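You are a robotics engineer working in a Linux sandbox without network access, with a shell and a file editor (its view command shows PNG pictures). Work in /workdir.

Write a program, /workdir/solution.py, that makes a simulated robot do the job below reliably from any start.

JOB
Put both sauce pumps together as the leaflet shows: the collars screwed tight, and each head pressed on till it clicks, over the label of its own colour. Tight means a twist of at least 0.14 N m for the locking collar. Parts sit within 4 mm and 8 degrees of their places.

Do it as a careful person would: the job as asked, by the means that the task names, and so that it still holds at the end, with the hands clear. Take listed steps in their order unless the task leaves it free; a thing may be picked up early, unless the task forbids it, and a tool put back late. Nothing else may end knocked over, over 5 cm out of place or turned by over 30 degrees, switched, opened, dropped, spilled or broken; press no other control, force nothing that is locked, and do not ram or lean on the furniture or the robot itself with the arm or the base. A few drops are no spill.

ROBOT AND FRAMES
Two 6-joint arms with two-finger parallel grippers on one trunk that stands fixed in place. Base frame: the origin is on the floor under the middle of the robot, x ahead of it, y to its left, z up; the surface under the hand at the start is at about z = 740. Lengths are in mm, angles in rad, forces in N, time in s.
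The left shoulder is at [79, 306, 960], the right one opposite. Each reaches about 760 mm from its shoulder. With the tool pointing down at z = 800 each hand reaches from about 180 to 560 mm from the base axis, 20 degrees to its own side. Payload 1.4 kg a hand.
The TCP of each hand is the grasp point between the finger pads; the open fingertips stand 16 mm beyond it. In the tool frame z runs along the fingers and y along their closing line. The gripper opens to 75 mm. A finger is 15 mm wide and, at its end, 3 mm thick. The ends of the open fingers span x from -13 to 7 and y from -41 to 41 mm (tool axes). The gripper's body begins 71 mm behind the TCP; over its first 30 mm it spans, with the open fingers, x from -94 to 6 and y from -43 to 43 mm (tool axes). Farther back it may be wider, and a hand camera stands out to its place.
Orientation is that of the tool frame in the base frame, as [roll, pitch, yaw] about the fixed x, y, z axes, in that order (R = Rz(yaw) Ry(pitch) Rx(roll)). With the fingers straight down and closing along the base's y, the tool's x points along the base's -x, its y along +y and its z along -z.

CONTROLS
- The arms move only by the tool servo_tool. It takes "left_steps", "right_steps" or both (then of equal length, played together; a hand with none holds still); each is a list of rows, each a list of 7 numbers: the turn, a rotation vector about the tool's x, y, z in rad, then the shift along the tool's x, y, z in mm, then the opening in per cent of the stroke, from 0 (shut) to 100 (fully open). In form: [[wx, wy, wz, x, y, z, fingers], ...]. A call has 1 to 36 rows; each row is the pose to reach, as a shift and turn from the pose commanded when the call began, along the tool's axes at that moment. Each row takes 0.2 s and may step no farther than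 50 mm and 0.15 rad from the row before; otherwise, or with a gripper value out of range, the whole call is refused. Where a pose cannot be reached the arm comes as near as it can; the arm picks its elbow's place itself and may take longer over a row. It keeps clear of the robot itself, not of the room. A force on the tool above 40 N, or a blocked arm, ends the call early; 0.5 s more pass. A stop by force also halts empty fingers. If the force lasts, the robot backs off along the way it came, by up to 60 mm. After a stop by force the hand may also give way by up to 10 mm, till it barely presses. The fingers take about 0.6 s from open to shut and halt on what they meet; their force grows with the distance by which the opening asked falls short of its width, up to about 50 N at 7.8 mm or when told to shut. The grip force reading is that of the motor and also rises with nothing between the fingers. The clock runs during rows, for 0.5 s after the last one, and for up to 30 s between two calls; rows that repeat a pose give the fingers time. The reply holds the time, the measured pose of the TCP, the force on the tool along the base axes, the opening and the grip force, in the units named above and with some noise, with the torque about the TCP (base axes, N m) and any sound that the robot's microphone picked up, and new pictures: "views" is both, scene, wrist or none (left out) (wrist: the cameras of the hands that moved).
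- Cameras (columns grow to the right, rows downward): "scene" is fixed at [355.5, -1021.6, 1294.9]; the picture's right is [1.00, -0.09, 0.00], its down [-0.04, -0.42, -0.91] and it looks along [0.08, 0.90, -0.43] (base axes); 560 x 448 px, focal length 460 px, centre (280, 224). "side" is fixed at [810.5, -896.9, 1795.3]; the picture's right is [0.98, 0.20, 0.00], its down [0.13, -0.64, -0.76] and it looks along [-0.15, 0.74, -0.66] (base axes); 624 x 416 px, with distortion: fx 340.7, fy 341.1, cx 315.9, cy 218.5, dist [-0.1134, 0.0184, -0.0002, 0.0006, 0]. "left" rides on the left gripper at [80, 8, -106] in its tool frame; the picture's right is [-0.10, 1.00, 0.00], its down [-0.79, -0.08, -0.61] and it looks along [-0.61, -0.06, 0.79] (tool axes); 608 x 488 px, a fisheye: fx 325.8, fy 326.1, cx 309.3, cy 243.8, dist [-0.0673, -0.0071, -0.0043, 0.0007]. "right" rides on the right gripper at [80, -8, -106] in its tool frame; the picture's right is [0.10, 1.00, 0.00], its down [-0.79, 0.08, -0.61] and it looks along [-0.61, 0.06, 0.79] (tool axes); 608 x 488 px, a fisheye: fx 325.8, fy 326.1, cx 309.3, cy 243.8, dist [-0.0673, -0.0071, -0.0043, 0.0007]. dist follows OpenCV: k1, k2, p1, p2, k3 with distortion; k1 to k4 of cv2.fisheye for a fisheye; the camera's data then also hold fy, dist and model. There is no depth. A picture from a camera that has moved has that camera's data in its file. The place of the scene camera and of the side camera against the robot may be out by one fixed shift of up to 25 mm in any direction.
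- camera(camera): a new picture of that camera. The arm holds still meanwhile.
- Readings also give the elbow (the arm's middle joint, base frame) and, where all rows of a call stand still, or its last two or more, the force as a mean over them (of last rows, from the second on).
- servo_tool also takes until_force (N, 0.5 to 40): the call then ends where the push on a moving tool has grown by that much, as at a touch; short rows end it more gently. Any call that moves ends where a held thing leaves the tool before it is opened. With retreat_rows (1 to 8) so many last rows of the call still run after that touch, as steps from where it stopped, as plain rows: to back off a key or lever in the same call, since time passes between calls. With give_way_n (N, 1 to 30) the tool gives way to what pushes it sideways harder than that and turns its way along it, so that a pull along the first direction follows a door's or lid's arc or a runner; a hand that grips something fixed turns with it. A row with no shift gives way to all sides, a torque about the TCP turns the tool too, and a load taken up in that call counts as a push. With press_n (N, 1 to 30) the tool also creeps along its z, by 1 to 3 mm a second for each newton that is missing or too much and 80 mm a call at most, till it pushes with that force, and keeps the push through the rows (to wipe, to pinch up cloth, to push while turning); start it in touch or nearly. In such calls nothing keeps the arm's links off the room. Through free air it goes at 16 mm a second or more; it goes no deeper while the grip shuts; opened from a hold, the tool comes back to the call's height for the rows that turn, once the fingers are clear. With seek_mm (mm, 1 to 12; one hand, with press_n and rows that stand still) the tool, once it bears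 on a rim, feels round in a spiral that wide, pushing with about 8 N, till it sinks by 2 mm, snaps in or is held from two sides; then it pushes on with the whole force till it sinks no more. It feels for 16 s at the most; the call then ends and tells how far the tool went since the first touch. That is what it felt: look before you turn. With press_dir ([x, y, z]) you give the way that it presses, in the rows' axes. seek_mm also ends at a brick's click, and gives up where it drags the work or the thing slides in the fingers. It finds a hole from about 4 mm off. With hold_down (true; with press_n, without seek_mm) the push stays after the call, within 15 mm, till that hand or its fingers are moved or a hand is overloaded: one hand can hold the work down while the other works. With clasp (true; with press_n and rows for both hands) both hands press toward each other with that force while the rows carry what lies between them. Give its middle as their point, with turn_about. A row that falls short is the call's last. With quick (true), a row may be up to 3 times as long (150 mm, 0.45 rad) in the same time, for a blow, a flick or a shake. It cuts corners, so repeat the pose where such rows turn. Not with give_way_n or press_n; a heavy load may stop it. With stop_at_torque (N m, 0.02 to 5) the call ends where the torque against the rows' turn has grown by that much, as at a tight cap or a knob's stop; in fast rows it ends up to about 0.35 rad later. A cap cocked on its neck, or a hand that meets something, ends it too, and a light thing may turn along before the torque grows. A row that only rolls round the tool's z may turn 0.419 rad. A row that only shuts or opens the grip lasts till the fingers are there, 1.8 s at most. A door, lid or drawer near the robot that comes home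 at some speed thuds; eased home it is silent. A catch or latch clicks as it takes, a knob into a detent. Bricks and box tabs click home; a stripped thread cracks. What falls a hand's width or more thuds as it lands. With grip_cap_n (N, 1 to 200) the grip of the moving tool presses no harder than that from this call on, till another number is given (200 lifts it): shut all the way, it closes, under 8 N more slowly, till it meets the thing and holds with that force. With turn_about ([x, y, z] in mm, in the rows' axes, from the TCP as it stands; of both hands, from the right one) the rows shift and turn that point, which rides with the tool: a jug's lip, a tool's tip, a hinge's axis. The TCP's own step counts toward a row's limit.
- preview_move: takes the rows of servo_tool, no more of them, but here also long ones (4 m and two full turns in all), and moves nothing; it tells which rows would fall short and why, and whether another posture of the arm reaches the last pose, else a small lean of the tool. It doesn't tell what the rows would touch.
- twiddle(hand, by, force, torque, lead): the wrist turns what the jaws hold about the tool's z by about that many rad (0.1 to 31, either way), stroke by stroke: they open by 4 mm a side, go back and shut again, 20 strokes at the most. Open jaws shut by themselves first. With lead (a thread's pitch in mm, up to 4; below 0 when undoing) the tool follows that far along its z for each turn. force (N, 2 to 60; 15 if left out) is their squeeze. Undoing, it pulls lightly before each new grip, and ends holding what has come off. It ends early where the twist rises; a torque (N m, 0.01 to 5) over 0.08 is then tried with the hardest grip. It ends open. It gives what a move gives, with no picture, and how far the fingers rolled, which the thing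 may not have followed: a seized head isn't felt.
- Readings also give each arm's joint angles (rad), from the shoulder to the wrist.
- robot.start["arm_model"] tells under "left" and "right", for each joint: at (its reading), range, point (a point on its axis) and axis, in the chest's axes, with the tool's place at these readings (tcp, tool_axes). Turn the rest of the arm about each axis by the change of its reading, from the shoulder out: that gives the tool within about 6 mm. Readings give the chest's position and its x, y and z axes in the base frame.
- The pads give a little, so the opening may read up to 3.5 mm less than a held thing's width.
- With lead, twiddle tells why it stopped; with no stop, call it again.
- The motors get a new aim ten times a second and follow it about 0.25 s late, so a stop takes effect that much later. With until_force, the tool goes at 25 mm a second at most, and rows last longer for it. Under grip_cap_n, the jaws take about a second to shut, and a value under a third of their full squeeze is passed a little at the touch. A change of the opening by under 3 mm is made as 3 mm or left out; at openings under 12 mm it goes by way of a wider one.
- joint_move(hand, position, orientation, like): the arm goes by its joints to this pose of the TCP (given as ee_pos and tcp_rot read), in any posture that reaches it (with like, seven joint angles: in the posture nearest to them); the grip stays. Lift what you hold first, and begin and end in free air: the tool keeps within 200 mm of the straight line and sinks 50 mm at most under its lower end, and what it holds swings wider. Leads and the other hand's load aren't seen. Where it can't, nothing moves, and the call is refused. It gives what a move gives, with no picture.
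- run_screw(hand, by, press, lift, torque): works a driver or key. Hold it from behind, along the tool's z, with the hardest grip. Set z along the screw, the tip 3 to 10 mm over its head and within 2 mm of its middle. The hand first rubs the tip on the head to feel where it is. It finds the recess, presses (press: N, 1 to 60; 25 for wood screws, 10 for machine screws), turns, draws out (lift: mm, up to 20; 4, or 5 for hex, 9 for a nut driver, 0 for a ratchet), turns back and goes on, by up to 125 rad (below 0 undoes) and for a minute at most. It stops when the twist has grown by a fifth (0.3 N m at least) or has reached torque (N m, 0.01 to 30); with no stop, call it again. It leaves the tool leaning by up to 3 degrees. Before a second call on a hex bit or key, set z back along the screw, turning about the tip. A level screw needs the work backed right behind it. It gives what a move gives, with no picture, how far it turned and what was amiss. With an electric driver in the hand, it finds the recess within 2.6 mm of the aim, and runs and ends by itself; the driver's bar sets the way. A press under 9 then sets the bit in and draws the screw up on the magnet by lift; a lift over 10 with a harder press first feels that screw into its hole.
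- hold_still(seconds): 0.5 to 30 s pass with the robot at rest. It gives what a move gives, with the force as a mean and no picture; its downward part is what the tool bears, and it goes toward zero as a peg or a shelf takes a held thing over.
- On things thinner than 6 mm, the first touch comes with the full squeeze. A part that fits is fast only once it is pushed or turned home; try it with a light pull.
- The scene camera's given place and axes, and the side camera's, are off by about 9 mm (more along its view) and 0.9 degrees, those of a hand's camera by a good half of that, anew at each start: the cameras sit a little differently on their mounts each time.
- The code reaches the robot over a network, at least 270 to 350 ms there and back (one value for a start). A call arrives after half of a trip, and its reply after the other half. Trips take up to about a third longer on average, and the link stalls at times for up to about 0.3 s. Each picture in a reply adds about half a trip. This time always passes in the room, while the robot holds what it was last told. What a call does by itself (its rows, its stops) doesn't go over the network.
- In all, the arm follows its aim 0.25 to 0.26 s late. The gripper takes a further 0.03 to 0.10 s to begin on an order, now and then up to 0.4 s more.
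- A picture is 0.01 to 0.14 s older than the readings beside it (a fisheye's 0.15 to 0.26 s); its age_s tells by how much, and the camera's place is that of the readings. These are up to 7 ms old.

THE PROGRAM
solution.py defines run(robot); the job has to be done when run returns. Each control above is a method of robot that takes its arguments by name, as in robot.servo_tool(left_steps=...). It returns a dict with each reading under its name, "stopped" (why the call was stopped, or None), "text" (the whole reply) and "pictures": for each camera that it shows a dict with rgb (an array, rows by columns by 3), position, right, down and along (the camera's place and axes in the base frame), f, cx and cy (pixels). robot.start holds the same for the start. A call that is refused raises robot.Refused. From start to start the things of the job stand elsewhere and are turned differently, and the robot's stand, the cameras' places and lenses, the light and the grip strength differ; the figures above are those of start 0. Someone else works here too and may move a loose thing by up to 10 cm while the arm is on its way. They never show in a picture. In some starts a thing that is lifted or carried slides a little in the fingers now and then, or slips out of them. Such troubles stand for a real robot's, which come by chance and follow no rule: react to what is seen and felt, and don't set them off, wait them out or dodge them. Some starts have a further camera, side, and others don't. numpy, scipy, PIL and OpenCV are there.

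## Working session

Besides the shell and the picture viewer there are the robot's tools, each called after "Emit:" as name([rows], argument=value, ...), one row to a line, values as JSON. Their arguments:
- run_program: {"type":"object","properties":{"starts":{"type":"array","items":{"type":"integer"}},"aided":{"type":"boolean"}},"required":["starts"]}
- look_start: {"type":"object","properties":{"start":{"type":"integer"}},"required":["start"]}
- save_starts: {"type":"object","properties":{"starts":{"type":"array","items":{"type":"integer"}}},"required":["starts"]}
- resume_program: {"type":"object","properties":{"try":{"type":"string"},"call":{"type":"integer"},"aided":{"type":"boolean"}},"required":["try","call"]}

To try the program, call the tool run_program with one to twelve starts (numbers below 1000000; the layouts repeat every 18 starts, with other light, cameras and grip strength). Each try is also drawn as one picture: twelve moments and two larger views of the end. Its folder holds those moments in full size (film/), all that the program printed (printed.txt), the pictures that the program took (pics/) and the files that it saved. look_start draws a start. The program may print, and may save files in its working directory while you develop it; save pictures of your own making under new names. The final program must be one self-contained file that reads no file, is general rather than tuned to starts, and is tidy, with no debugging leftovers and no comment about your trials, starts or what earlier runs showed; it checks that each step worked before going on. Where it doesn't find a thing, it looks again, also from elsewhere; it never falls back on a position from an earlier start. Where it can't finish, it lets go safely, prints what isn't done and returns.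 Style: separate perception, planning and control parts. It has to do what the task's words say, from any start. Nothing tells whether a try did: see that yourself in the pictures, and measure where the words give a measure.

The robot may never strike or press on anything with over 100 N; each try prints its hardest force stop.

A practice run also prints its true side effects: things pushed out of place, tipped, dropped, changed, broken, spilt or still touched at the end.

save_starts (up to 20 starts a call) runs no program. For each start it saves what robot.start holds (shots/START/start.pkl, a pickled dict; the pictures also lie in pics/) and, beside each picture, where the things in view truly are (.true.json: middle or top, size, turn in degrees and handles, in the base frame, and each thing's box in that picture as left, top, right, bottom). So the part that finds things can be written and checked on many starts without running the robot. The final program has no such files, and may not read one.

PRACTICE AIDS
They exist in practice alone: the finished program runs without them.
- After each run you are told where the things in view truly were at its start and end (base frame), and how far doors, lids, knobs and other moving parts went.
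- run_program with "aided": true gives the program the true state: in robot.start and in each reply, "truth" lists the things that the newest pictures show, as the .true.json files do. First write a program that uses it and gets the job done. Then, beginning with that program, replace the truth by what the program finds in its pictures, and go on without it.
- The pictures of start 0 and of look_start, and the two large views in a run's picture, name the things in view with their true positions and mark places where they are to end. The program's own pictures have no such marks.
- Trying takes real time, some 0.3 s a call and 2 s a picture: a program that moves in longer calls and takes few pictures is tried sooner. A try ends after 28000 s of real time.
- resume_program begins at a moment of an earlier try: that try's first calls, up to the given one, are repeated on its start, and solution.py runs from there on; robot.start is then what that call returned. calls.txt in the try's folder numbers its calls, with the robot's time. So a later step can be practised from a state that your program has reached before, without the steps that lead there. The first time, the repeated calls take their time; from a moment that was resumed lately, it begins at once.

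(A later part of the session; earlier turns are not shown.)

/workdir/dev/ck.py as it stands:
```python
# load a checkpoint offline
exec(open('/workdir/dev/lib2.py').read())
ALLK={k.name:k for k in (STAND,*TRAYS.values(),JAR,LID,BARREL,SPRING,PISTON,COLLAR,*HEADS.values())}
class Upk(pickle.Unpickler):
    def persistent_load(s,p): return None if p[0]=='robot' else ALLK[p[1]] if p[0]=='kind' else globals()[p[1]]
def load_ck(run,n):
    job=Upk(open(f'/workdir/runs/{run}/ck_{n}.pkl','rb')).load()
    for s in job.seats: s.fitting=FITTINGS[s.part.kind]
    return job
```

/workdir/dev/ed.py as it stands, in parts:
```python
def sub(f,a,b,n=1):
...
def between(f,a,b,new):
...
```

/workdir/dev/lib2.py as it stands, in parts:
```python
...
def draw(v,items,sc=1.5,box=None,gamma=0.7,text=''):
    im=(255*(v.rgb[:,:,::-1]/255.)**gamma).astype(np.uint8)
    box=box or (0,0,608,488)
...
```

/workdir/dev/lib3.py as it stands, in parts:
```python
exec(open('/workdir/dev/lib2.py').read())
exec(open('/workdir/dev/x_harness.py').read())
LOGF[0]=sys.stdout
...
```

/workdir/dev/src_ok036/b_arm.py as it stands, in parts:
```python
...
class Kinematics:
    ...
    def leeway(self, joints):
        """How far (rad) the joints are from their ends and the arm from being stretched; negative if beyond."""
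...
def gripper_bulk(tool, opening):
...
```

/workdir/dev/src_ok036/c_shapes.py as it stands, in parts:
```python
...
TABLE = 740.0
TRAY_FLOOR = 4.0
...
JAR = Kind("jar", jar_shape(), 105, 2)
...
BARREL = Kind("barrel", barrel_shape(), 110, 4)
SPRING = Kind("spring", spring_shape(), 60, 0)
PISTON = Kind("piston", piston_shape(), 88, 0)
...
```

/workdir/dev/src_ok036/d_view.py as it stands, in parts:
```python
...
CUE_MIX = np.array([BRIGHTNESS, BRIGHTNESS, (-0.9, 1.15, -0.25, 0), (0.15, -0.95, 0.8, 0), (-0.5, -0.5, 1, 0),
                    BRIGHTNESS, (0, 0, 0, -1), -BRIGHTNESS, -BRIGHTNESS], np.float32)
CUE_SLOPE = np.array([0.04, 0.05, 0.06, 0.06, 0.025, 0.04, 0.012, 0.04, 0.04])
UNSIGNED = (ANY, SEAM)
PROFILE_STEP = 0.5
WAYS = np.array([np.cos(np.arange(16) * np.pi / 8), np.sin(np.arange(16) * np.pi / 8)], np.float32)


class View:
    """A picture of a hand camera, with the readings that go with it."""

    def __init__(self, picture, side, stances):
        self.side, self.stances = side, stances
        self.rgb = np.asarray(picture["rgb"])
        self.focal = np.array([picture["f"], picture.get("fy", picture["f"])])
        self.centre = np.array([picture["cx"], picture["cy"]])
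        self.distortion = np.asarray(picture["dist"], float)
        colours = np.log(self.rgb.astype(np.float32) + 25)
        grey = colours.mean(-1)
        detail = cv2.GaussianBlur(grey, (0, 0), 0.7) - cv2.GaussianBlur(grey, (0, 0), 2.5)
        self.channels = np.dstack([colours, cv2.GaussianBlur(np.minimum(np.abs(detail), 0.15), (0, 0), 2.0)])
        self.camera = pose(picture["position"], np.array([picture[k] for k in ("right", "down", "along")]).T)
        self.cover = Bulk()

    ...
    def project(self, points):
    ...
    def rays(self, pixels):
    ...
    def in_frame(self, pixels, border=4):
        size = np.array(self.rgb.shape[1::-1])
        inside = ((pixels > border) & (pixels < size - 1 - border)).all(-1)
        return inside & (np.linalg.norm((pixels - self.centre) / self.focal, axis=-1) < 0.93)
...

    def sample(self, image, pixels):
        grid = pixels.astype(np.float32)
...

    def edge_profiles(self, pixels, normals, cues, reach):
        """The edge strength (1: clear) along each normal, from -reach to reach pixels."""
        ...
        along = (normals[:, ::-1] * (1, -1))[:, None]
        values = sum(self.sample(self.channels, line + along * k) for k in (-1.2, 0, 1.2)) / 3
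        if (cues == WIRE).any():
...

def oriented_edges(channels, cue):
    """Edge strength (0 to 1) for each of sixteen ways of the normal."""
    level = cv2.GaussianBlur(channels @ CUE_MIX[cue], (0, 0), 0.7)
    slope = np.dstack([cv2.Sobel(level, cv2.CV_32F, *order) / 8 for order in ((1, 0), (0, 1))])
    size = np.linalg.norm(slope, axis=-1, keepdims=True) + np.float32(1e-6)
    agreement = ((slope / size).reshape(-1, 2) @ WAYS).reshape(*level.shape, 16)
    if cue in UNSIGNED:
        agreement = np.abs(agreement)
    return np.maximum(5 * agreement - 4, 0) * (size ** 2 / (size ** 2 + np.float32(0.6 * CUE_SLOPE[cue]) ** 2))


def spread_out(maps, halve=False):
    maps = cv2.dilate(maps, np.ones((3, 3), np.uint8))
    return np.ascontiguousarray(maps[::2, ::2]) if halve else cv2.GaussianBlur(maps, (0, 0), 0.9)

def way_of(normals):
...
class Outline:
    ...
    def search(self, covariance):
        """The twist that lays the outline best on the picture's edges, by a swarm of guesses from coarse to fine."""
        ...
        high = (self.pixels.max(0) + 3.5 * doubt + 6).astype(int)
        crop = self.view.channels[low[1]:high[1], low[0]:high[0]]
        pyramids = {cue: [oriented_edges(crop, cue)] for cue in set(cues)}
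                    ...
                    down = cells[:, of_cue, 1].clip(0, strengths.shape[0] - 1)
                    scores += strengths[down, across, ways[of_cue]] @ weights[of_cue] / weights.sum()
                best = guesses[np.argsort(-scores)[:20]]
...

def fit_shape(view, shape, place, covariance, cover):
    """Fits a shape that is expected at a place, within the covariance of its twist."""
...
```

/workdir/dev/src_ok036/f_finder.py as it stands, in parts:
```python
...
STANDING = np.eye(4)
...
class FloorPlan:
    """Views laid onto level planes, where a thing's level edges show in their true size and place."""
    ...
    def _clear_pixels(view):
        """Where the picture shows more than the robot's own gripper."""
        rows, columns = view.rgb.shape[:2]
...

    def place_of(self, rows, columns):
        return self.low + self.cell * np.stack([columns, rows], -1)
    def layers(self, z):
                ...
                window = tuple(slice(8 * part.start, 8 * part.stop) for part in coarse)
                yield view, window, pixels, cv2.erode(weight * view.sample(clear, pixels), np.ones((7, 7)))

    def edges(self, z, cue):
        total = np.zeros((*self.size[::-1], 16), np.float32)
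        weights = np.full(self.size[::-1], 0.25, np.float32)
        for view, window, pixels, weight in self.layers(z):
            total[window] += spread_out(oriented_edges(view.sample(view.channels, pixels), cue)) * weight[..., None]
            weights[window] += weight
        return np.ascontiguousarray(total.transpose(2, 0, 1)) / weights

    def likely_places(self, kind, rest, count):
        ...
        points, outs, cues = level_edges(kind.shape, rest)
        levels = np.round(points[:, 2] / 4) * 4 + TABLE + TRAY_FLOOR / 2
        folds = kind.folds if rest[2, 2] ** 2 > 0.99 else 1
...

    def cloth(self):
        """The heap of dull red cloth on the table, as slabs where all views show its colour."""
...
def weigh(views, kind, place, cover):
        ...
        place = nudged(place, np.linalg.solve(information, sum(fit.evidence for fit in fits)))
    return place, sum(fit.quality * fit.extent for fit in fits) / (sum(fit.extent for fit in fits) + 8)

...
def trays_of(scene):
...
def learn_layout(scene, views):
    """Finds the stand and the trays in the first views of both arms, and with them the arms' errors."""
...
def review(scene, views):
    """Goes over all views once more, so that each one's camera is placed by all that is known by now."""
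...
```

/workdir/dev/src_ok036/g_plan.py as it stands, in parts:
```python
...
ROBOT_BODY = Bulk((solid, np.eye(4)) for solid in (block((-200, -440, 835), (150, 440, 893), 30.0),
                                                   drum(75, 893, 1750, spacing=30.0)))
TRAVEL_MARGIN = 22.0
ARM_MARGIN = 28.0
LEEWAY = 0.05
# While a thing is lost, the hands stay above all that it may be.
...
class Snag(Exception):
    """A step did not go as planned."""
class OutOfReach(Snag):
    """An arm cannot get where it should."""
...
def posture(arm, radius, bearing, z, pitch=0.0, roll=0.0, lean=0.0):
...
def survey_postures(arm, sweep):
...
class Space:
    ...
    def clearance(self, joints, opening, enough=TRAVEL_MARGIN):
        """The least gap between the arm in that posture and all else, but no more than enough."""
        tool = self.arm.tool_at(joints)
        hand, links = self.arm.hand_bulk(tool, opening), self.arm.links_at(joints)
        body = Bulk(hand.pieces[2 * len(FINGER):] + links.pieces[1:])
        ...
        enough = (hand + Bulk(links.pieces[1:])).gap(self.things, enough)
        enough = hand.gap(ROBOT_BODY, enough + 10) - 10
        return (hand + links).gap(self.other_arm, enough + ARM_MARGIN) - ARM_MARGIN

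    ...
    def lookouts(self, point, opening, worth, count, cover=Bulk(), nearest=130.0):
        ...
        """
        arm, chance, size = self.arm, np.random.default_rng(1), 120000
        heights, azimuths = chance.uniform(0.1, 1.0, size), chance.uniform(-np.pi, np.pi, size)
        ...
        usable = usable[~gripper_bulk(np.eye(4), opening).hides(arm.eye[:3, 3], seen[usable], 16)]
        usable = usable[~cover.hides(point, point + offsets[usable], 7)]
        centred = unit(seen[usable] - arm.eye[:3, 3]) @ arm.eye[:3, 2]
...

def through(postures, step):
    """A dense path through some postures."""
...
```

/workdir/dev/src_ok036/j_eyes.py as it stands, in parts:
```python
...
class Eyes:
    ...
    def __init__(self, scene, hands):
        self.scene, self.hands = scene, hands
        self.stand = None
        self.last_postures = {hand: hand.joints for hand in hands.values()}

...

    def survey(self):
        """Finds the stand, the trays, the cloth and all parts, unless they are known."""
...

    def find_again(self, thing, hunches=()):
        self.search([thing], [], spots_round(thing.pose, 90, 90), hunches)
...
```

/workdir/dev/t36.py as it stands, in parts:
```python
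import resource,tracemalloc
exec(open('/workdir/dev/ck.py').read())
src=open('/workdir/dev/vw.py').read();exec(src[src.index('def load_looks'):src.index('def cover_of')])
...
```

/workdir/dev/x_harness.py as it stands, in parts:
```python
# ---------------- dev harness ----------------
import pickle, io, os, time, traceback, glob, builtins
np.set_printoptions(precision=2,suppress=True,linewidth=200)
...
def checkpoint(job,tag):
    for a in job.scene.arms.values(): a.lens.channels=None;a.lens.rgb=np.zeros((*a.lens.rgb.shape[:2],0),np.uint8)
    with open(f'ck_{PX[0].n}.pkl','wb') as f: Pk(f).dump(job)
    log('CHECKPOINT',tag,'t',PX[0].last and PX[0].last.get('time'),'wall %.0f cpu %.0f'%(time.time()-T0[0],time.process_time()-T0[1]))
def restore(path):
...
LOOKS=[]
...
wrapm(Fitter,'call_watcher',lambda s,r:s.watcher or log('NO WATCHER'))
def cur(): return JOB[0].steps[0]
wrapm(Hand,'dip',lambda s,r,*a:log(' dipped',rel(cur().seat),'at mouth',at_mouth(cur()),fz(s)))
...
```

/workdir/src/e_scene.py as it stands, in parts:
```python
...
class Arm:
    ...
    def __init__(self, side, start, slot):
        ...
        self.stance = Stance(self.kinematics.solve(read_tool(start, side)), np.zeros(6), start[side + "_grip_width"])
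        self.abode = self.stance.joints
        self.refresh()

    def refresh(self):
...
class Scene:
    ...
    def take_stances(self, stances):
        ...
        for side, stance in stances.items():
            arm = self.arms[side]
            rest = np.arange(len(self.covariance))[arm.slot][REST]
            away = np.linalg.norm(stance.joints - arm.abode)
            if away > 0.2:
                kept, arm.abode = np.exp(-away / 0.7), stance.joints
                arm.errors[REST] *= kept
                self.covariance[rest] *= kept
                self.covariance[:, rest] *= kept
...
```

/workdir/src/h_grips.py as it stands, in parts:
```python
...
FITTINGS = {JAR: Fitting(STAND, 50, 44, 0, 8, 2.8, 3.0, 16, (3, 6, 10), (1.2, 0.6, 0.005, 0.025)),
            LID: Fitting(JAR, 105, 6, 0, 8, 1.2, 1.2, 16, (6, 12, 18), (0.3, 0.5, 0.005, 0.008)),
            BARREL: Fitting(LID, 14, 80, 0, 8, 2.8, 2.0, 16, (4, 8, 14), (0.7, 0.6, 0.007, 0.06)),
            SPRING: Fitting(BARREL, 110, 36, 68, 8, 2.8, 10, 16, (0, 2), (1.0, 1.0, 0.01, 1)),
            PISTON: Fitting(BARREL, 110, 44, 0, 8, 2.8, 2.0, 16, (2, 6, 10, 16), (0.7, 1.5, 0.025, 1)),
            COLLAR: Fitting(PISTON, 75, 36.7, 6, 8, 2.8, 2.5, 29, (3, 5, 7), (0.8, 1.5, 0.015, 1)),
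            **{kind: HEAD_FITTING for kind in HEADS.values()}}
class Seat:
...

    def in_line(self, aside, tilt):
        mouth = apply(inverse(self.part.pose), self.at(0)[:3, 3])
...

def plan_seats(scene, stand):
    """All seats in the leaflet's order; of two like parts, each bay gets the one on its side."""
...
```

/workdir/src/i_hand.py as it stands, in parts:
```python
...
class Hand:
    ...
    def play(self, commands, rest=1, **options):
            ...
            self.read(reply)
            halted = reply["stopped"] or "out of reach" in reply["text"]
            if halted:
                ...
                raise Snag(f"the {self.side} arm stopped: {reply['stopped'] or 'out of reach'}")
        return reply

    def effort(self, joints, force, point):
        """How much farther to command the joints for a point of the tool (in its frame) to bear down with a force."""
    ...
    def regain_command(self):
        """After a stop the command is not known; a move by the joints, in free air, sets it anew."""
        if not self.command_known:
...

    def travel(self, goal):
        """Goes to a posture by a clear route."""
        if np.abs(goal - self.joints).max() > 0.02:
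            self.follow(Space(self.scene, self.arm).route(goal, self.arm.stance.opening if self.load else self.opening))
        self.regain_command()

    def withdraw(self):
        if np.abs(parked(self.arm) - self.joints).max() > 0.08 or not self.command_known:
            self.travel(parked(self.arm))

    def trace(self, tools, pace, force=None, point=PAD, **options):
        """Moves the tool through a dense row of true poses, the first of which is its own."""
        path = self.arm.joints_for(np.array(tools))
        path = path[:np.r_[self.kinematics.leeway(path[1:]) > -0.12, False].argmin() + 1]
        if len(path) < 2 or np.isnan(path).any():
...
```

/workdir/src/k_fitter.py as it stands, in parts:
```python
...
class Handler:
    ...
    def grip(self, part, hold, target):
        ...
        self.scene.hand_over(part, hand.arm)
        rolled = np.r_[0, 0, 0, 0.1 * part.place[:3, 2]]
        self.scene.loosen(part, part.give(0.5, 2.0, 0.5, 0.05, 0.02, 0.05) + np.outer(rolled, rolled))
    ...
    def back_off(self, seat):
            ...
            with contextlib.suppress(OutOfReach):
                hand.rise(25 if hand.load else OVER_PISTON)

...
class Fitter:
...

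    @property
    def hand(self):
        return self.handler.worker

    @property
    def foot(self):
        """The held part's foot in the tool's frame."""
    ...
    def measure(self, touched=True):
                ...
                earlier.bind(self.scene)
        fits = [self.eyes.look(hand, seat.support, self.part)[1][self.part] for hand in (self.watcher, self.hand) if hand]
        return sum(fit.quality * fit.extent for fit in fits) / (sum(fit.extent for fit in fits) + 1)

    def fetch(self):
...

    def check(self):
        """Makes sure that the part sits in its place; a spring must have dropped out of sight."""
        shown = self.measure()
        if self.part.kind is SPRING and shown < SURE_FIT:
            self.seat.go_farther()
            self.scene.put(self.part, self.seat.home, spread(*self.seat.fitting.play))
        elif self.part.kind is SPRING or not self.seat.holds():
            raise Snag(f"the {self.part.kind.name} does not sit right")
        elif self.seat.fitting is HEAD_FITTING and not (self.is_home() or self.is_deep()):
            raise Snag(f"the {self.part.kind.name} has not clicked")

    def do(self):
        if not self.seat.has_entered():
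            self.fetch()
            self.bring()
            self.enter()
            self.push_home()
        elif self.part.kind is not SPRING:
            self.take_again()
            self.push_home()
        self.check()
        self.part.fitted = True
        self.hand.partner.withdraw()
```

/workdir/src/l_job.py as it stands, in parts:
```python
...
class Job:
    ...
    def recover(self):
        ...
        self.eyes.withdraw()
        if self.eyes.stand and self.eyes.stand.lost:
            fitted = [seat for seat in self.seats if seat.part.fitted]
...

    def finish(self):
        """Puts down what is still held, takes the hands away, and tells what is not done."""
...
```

```bash
cd /workdir; export OMP_NUM_THREADS=1 OPENBLAS_NUM_THREADS=1; cp -r src dev/src_037; cat > /tmp/e3.py <<'EOF'
exec(open('/workdir/dev/ed.py').read())
D='src/d_view.py';F='src/f_finder.py';G='src/g_plan.py';H='src/h_grips.py';I='src/i_hand.py';J='src/j_eyes.py';K='src/k_fitter.py';E='src/e_scene.py';L='src/l_job.py'
# ---- memory
sub(D,'PROFILE_STEP = 0.5\n','PROFILE_STEP = 0.5\n# To save memory, pictures are kept as whole multiples of this, and maps of edges as bytes.\nGRAIN = np.float32(1 / 4096)\n')
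sub(D,'''        self.rgb = np.asarray(picture["rgb"])
''','')
sub(D,'''np.log(self.rgb.astype(np.float32) + 25)''','''np.log(np.asarray(picture["rgb"], np.float32) + 25)''')
sub(D,'''        self.channels = np.dstack([colours, cv2.GaussianBlur(np.minimum(np.abs(detail), 0.15), (0, 0), 2.0)])
''','''        texture = cv2.GaussianBlur(np.minimum(np.abs(detail), 0.15), (0, 0), 2.0)
        self.channels = np.rint(np.dstack([colours, texture]) / GRAIN).astype(np.int16)
        self.size = np.array(grey.shape[::-1])
''')
sub(D,'''        size = np.array(self.rgb.shape[1::-1])
        inside = ((pixels > border) & (pixels < size - 1 - border)).all(-1)''','''        inside = ((pixels > border) & (pixels < self.size - 1 - border)).all(-1)''')
between(D,'    def sample(self, image, pixels):','    def edge_profiles','''    def sample(self, pixels):
        """The log colours and the texture at some pixels."""
        return interpolate(self.channels, pixels) * GRAIN

''')
sub(D,'''class View:''','''def interpolate(image, pixels):
    return cv2.remap(image, pixels.astype(np.float32), None, cv2.INTER_LINEAR, borderMode=cv2.BORDER_REPLICATE)


class View:''')
s=open(D).read().replace('self.sample(self.channels, ','self.sample(');open(D,'w').write(s)
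between(D,'def oriented_edges','def spread_out','''def oriented_edges(channels, cue):
    """Edge strength (0 to 255) for each of sixteen ways of the normal."""
    level = cv2.GaussianBlur(channels @ CUE_MIX[cue], (0, 0), 0.7)
    slope = np.dstack([cv2.Sobel(level, cv2.CV_32F, *order) / 8 for order in ((1, 0), (0, 1))])
    size = np.linalg.norm(slope, axis=-1, keepdims=True) + np.float32(1e-6)
    agreement = ((slope / size).reshape(-1, 2) @ WAYS).reshape(*level.shape, 16)
    if cue in UNSIGNED:
        np.abs(agreement, out=agreement)
    agreement -= 0.8
    agreement *= 5 * 255 * size ** 2 / (size ** 2 + np.float32(0.6 * CUE_SLOPE[cue]) ** 2)
    return agreement.clip(0, 255, out=agreement).astype(np.uint8)


''')
sub(D,'crop = self.view.channels[low[1]:high[1], low[0]:high[0]]','crop = self.view.channels[low[1]:high[1], low[0]:high[0]] * GRAIN')
sub(D,'@ weights[of_cue] / weights.sum()','@ weights[of_cue] / (255 * weights.sum())')
between(F,'        """Where the picture shows more than','    def place_of','''        """Where the picture shows more than the robot's own gripper, at every fourth pixel."""
        pixels = np.dstack(np.meshgrid(*(np.arange(0.0, size, 4) for size in view.size)))
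        eye = view.camera[:3, 3]
        hidden = view.cover.hides(eye, eye + 260 * view.rays(pixels.reshape(-1, 2)), 4).reshape(pixels.shape[:2])
        return (view.in_frame(pixels) & ~hidden).astype(np.float32)

''')
sub(F,'view.sample(clear, pixels)','interpolate(clear, pixels / 4)')
s=open(F).read().replace('view.sample(view.channels, pixels)','view.sample(pixels)');open(F,'w').write(s)
sub(F,'''    def edges(self, z, cue):
''','''    def edges(self, z, cue, border):
        """For each way of the normal, a map of the edges on which the views agree, with a blank border."""
''')
sub(F,'''        return np.ascontiguousarray(total.transpose(2, 0, 1)) / weights
''','''        total /= weights[..., None]
        return np.pad(total.astype(np.uint8).transpose(2, 0, 1), ((0, 0), (border, border), (border, border)))
''')
between(F,'        levels = np.round(points[:, 2] / 4)','    def cloth','''        sorts = list(zip(np.round(points[:, 2] / 4) * 4 + TABLE + TRAY_FLOOR / 2, cues))
        folds = kind.folds if rest[2, 2] ** 2 > 0.99 else 1
        radius = np.linalg.norm(points[:, :2], axis=1).max() / self.cell
        maps = {sort: self.edges(*sort, int(radius) + 2) for sort in set(sorts) if sorts.count(sort) > 2}
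        best, best_yaws = np.zeros(self.size[::-1], np.uint16), np.zeros(self.size[::-1])
        for yaw in np.arange(0, 2 * np.pi / folds, max(2.5 / radius, 0.05)) if folds else [0]:
            turn, score = rotation(EZ * yaw).T, np.zeros_like(best)
            cells = np.rint((points @ turn)[:, :2] / self.cell).astype(int) + int(radius) + 2
            for sort, (column, row), way in zip(sorts, cells, way_of(outs @ turn)):
                if sort in maps:
                    score += maps[sort][way, row:row + self.size[1], column:column + self.size[0]]
            best_yaws[score > best] = yaw
            best = np.maximum(best, score)
        rows, columns = np.nonzero((best == ndimage.maximum_filter(best, int(16 / self.cell))) & (best > 0))
        order = np.argsort(best[rows, columns])[::-1][:count]
        return [upright(*self.place_of(row, column), TABLE + TRAY_FLOOR / 2, best_yaws[row, column]) @ rest
                for row, column in zip(rows[order], columns[order])]

''')
between(G,'        arm, chance, size = self.arm','        usable = usable[~cover.hides','''        arm = self.arm
        offsets, tools, seen = sight_lines(arm, nearest)
        tools[:, :3, 3] += point
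        joints = arm.joints_for(tools)
        usable = np.flatnonzero(arm.kinematics.leeway(joints) > 0.12)
        usable = usable[~gripper_bulk(np.eye(4), opening).hides(arm.eye[:3, 3], seen[usable], 16)]
''')
sub(G,'''def through(postures, step):''','''def sight_lines(arm, nearest):
    """Many ways for an arm's camera to face the origin: its place, the tool's pose, and the origin in the tool's frame."""
    chance, size = np.random.default_rng(1), 120000
    heights, azimuths = chance.uniform(0.1, 1.0, size), chance.uniform(-np.pi, np.pi, size)
    offsets = np.c_[np.sqrt(1 - heights ** 2)[:, None] * np.c_[np.cos(azimuths), np.sin(azimuths)], heights]
    offsets *= chance.uniform(nearest, 380, (size, 1))
    along = unit(np.c_[chance.uniform(-1.6, 1.6, (size, 2)), -np.ones(size)])
    across = unit(np.cross(along, np.c_[chance.normal(size=(size, 2)), np.zeros(size)]))
    turns = np.stack([np.cross(across, along), across, along], -1)
    seen = arm.eye[:3, 3] - np.einsum("nij,ni->nj", turns, offsets)
    arm.lens.camera = arm.eye
    facing = arm.lens.in_frame(arm.lens.project(seen), 75)
    tools = np.tile(np.eye(4), (facing.sum(), 1, 1))
    tools[:, :3, :3], tools[:, :3, 3] = turns[facing], offsets[facing] - turns[facing] @ arm.eye[:3, 3]
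    return offsets[facing], tools, seen[facing]


def through(postures, step):''')
# ---- self collision, barred postures
sub(G,'''        tool = self.arm.tool_at(joints)
        hand, links =''','''        if any(np.abs(joints - barred)[1:].max() < 0.12 for barred in self.arm.barred):
            return -TRAVEL_MARGIN
        tool = self.arm.tool_at(joints)
        hand, links =''')
sub(G,'''        enough = hand.gap(ROBOT_BODY, enough + 10) - 10
''','''        enough = hand.gap(ROBOT_BODY + Bulk(links.pieces[:1]), enough + SELF_MARGIN) - SELF_MARGIN
''')
sub(G,'ARM_MARGIN = 28.0\n','ARM_MARGIN, SELF_MARGIN = 28.0, 12.0\n')
sub(E,'''        self.abode = self.stance.joints
''','''        self.abode = self.stance.joints
        self.barred = []
''')
between(I,'            halted = reply["stopped"] or','        return reply\n\n    def effort','''            short = "out of reach" in reply["text"]
            for hand in (self, self.partner) if reply["stopped"] else [self] * short:
                hand.command, hand.command_known = hand.joints + hand.lag(hand.joints, np.zeros(6)), False
            self.notice_drops()
            if reply["stopped"]:
                raise Snag(f"the {self.side} arm stopped: {reply['stopped']}")
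            if short:
                raise OutOfReach(f"the {self.side} arm fell short")
''')
sub(I,'"""After a stop the command is not known; a move by the joints, in free air, sets it anew."""','"""After a stop neither arm\'s command is known; a move by the joints, in free air, sets it anew."""')
between(I,'    def travel(self, goal):','    def withdraw','''    def travel(self, goal):
        """Goes to a posture by a clear route; where the robot will not go on, it turns back and shuns that posture."""
        if np.abs(goal - self.joints).max() > 0.02:
            path = Space(self.scene, self.arm).route(goal, self.arm.stance.opening if self.load else self.opening)
            try:
                self.follow(path)
            except OutOfReach:
                self.arm.barred.append(self.joints)
                passed = np.abs(np.array(path) - self.joints).max(1).argmin()
                self.follow([self.joints, *path[passed::-1]])
                raise
        self.regain_command()

''')
# ---- seats
sub(H,'LID: Fitting(JAR, 105, 6, 0, 8, 1.2,','LID: Fitting(JAR, 105, 6, 0, 11, 1.3,')
sub(H,'PISTON: Fitting(BARREL, 110, 44, 0, 8, 2.8, 2.0, 16, (2, 6, 10, 16)','PISTON: Fitting(BARREL, 110, 44, 0, 13, 2.2, 2.0, 16, (4, 7, 11, 16)')
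between(H,'    def in_line(self, aside, tilt):','def plan_seats','''    def in_line(self, tilt):
        """Whether the part passes through the mouth; the deeper it is, the less it can be off, however it looks."""
        deep = max(-self.height, 0)
        aside = (apply(self.part.pose, EZ * min(deep, self.part.kind.height)) - self.at(0)[:3, 3])[:2]
        return not self.part.lost and np.linalg.norm(aside) < 4.5 + deep / 12 and tilt_of(self.part.pose) < tilt + deep / 600

    def has_entered(self):
        return self.in_line(0.2) and self.height < -self.fitting.entry

    def holds(self):
        """Whether the part sits as it should."""
        return (self.in_line(0.05) and -4 < self.height + self.depth < self.fitting.short + 1.5
                and abs(self.yaw_miss(self.part.pose)) < 0.1)

    def bind(self, scene):
        """Tells the scene that the fitted part may have moved, but only within its play."""
        play = spread(*self.fitting.play)
        self.align(self.part.pose)
        scene.loosen(self.part, play / 4)
        scene.relate(self.part, self.support, self.home, play)

    def adopt(self, scene):
        """From now on the part is known by its seat."""
        self.align(self.part.pose)
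        scene.put(self.part, self.home, 100 * spread(*self.fitting.play))
        self.bind(scene)
        self.part.fitted = True


''')
sub(K,'''        fits = [self.eyes.look(hand, seat.support, self.part)[1][self.part] for hand in (self.watcher, self.hand) if hand]
        return sum(fit.quality * fit.extent for fit in fits) / (sum(fit.extent for fit in fits) + 1)
''','''        return joint_quality([self.eyes.look(hand, seat.support, self.part)[1][self.part] for hand in self.lookers])
''')
sub(K,'''    @property
    def foot(self):''','''    @property
    def lookers(self):
        return [hand for hand in (self.watcher, self.hand) if hand]

    @property
    def foot(self):''')
sub(D,'''def fit_shape(view''','''def joint_quality(fits, doubt=1.0):
    """The quality of several fits together, the lower the less they have seen."""
    return sum(fit.quality * fit.extent for fit in fits) / (sum(fit.extent for fit in fits) + doubt)


def fit_shape(view''')
sub(F,'sum(fit.quality * fit.extent for fit in fits) / (sum(fit.extent for fit in fits) + 8)','joint_quality(fits, 8)')
between(K,'    def check(self):',None,'''    def check(self):
        """Makes sure that the part sits in its place."""
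        name = self.part.kind.name
        if self.measure() < GOOD_FIT:
            self.scene.lose(self.part)
        if not self.seat.holds():
            raise Snag(f"the {name} does not sit right")
        if self.seat.fitting is HEAD_FITTING and not (self.is_home() or self.is_deep()):
            raise Snag(f"the {name} has not clicked")

    def check_spring(self):
        """Makes sure that the spring has dropped out of sight."""
        if joint_quality([self.scene.fit(hand.picture(), self.part) for hand in self.lookers]) > SURE_FIT:
            raise Snag("the spring has not dropped into the barrel")
        self.seat.go_farther()

    def do(self):
        if not self.seat.has_entered():
            self.fetch()
            self.bring()
            self.enter()
            self.push_home()
        elif self.part.kind is not SPRING:
            self.take_again()
            self.push_home()
        if self.part.kind is SPRING:
            self.check_spring()
        else:
            self.check()
        self.seat.adopt(self.scene)
        with contextlib.suppress(OutOfReach):
            self.hand.partner.withdraw()
''')
sub(K,'''                hand.rise(25 if hand.load else OVER_PISTON)''','''                over_seat = hand.load and seat and np.linalg.norm((hand.load.pose - seat.home)[:2, 3]) < 40
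                hand.rise(max(25, seat.fitting.clear - seat.height) if over_seat else 25 if hand.load else OVER_PISTON)''')
# ---- eyes
between(J,'    def survey(self):','    def find_again','''    def sweep(self):
        """Looks over the table with both hands till the stand and the trays are found; notes the cloth and the parts."""
        for sweep in range(3):
            self.withdraw()
            for hand in self.hands.values():
                for joints in survey_postures(hand.arm, sweep):
                    if self.take_post(hand, [joints]):
                        self.first_views.append(hand.picture())
                hand.withdraw()
            self.stand = learn_layout(self.scene, self.first_views)
            if self.stand and len(trays_of(self.scene)) == 2:
                self.scene.clutter = FloorPlan(self.first_views).cloth()
                self.parts = [self.scene.add(kind, STANDING, FRESH) for kind, count in PARTS.items() for _ in range(count)]
                for part in self.parts:
                    self.scene.lose(part)
                return
        self.first_views.clear()
        raise Snag("the stand and the two trays were not all found")

    def survey(self):
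        """Finds all that is on the table."""
        if not self.parts:
            self.sweep()
        spots = np.vstack([spots_round(tray.pose, 110, 120) for tray in trays_of(self.scene)])
        self.search([part for part in self.parts if part.lost], self.first_views, spots)
        review(self.scene, self.first_views)
        self.first_views.clear()

    def withdraw(self):
        """Parks both hands, the higher one first unless the other is in its way."""
        higher, lower = sorted(self.hands.values(), key=lambda hand: -hand.arm.tool[2, 3])
        with contextlib.suppress(OutOfReach):
            higher.withdraw()
        lower.withdraw()
        higher.withdraw()

''')
sub(J,'        self.stand = None\n','        self.stand, self.parts, self.first_views = None, [], []\n')
between(L,'        if self.eyes.stand and self.eyes.stand.lost:','    def finish','''        if self.seats and self.eyes.stand.lost:
            fitted = [seat for seat in self.seats if seat.part.fitted]
            for seat in fitted:
                self.scene.lose(seat.part)
            self.eyes.find_again(self.eyes.stand)
            for seat in fitted:
                self.scene.put(seat.part, seat.home, FRESH)
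        for seat in self.seats:
            if seat.part.lost:
                self.eyes.find_again(seat.part, seat.halts() if seat is self.seat else ())

''')
sub('dev/x_harness.py','a.lens.channels=None;a.lens.rgb=np.zeros((*a.lens.rgb.shape[:2],0),np.uint8)','a.lens.channels=None\n    views,job.eyes.first_views=job.eyes.first_views,[]')
sub('dev/x_harness.py',"    log('CHECKPOINT',tag,","    job.eyes.first_views=views\n    log('CHECKPOINT',tag,'rss',resource.getrusage(resource.RUSAGE_SELF).ru_maxrss//1024,")
sub('dev/x_harness.py','import pickle, io,','import resource, pickle, io,')
sub('dev/x_harness.py',"def cur():","_jq=joint_quality\ndef joint_quality(fits,doubt=1.0):\n    r=_jq(fits,doubt)\n    if sys._getframe(1).f_code.co_name=='check_spring': log(' spring shows',float(r),[round(f.extent) for f in fits],tru(cur().part))\n    return r\ndef cur():")
sub('dev/x_harness.py','import resource,','import sys, resource,')
sub('dev/lib2.py','v.rgb[:,:,::-1]','np.clip(np.exp(v.channels[:,:,2::-1]*GRAIN)-25,0,255)')
sub('dev/ck.py','    return job','''    for a in job.scene.arms.values():
        if not hasattr(a,'barred'): a.barred=[];a.lens.size=np.array([608,488])
    return job''')
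EOF
python /tmp/e3.py && dev/build.sh dev/x_harness.py dev/x_a.py; grep -n "\.rgb\|\.channels" src/*.py | cut -c1-150; python dev/t36.py 2>&1 | sed 's/np.float64//g'
```

```text
2798 solution.py
src/d_view.py:35:        self.channels = np.rint(np.dstack([colours, texture]) / GRAIN).astype(np.int16)
src/d_view.py:75:        return interpolate(self.channels, pixels) * GRAIN
src/d_view.py:169:        crop = self.view.channels[low[1]:high[1], low[0]:high[0]] * GRAIN
base 83
views 159
plan peak +6 MB rss 160 0.2s
red head peak +94 MB rss 247 3.7s
[((638.0), (-160.0), (1.73)), ((639.0), (-141.0), (1.15)), ((702.0), (-156.0), (-1.61))]
jar peak +68 MB rss 247 1.5s
[((456.0), (-345.0), (1.73)), ((405.0), (24.0), (2.48)), ((321.0), (33.0), (2.4))]
piston peak +84 MB rss 247 2.6s
[((406.0), (-262.0), (0.0)), ((398.0), (364.0), (0.0)), ((450.0), (-519.0), (0.0))]
lying peak +100 MB rss 255 3.7s
cloth peak +13 MB rss 255 1.0s
lookouts peak +31 MB rss 255 1.3s
fit peak +86 MB rss 255 0.3s
```

```bash
cd /workdir; export OMP_NUM_THREADS=1 OPENBLAS_NUM_THREADS=1; cat > /tmp/e4.py <<'EOF'
exec(open('/workdir/dev/ed.py').read())
H='src/h_grips.py';K='src/k_fitter.py'
sub(H,'(1.0, 1.0, 0.01, 1))','(1.0, 1.0, 0.01, 0.01))');sub(H,'(0.7, 1.5, 0.025, 1))','(0.7, 1.5, 0.025, 0.01))');sub(H,'(0.8, 1.5, 0.015, 1))','(0.8, 1.5, 0.015, 0.01))')
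sub(K,'0.1 * part.place[:3, 2]]','0.1 * part.place[:3, 2] * bool(part.kind.folds)]')
EOF
python /tmp/e4.py; cat > dev/x_drop.py <<'EOF'

# dev only: from start number 100 on, some parts are dropped on purpose on their way
N=int(re.search(r'start(\d+)',os.getcwd()).group(1)) if 'start' in os.getcwd() else 0
DROPPED=set();RNG=np.random.default_rng(N)
def maybe_drop(s):
    key=(s.part.kind.name,s.seat.colour)
    if N<100 or key in DROPPED: return
    DROPPED.add(key)
    if (s.seat.colour=='red')==bool(N%2) and s.part.kind not in (SPRING,PISTON): return
    hand=s.hand;path=Space(s.scene,hand.arm).route(hand.arm.joints_for(s.tool_for(s.seat.at(s.seat.fitting.clear))),hand.arm.stance.opening)
    k=min(int(RNG.integers(3,8)),len(path)-3)
    hand.follow(path[:k]);log('DROP',s.part.kind.name,k,s.part.pose[:3,3].round())
    hand.opening=min(75,hand.hold.width+14);s.scene.lose(s.part)
    hand.follow(path[k-1:k+3]);hand.play([],rest=5,views='wrist');LOOKS.append(dict(n=-PX[0].n,dummy=1))
    raise Snag('dropped on purpose: '+s.part.kind.name)
wrapm(Fitter,'bring',before=maybe_drop)
def run(robot): run_dev(robot)
EOF
sed -i 's/^import sys, resource,/import re, sys, resource,/' dev/x_harness.py; dev/build.sh dev/x_harness.py dev/x_drop.py; python dev/t34.py 0 1 2 3 4 5 6 7 8 9 10 11 12 13 14 15 16 17
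```

```text
2814 solution.py
0 l10:1 r10:1 l0:1 r10:1 l10:1 r20:1 l10:1 r10:1 l10:1 r20:1 l10:1 r10:1 *r-10:1 l-20:2 7
1 l20:2 r30:2 l0:1 r30:2 l20:1 r40:3 l10:1 r40:3 l10:1 r40:3 l10:1 r40:3 r30:3 l-20:2 2
2 *r10:1 l20:1 r30:5 l10:1 r40:3 l20:2 r30:3 l20:1 r40:3 l20:1 l30:2 l20:1 l30:2 l-20:2 3
3 l50:4 l50:5 l10:1 l40:3 l30:2 r50:4 l20:1 l30:2 l20:1 l30:2 l10:1 l20:1 l20:3 l10:1 3
4 r10:1 l10:1 r10:1 l0:1 r20:1 l10:1 r20:1 l10:1 r20:1 l10:1 r20:1 l10:1 *r-10:3 l0:1 6
5 l10:1 r40:3 l0:1 *r10:2 l20:1 r40:4 l10:1 l30:2 l10:1 l40:3 l10:1 l20:1 r40:3 l20:1 5
6 l10:1 r0:1 l0:1 r0:1 l10:1 r10:1 l10:1 r10:1 l10:1 r10:1 l10:1 r10:1 r-10:2 l0:3 3
7 r30:2 l10:1 r30:5 l0:1 r30:3 l10:1 l10:1 l10:1 l20:1 l10:1 l10:1 l10:1 l10:1 l0:1 2
8 l10:1 r10:1 l0:1 r0:2 l20:1 r20:1 l10:1 r20:1 l20:1 r20:1 l10:1 r20:1 r-30:3 l10:1 3
9 r40:3 l40:3 r30:3 l10:1 r30:2 l30:2 r30:2 l20:1 r30:2 l10:1 l20:1 l10:1 r-30:5 *l0:1 3
10 *r20:1 l30:2 r30:4 l10:1 r30:3 l30:2 r30:2 l20:1 r30:3 l20:1 r30:2 l20:1 *r20:1 l-20:2 4
11 l10:1 r20:1 l10:1 r10:3 l20:1 r20:2 l10:1 r20:1 l20:1 r20:1 l10:1 r20:1 r-40:7 l10:1 2
12 r20:1 l20:1 r10:1 l0:0 r20:2 l10:1 r20:1 l10:1 r20:2 l10:1 l10:1 l10:1 l0:2 l-10:1 2
13 r10:1 l10:1 r10:4 l0:1 r20:1 l20:1 r10:1 l10:1 r20:1 l10:1 r10:1 l10:1 *r-10:1 l-10:1 6
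14 r10:1 l10:1 r0:3 l0:1 r10:1 l10:1 r10:1 l10:1 r10:1 l10:1 r10:1 l10:1 r10:2 l0:1 3
15 l10:1 r0:1 l10:1 r0:1 l20:1 r10:1 l10:1 r10:1 l20:1 r10:1 l10:1 r10:1 r-20:2 l10:1 3
16 l30:2 r10:1 l10:1 r10:3 l30:2 r20:1 l20:1 r20:1 l20:1 r20:1 l10:1 r20:1 l40:3 l10:1 2
17 r10:1 l10:1 r20:1 l10:1 r20:1 l20:1 r10:1 l10:1 r10:1 l10:1 r10:1 l10:1 r-10:1 *l0:1 5
```

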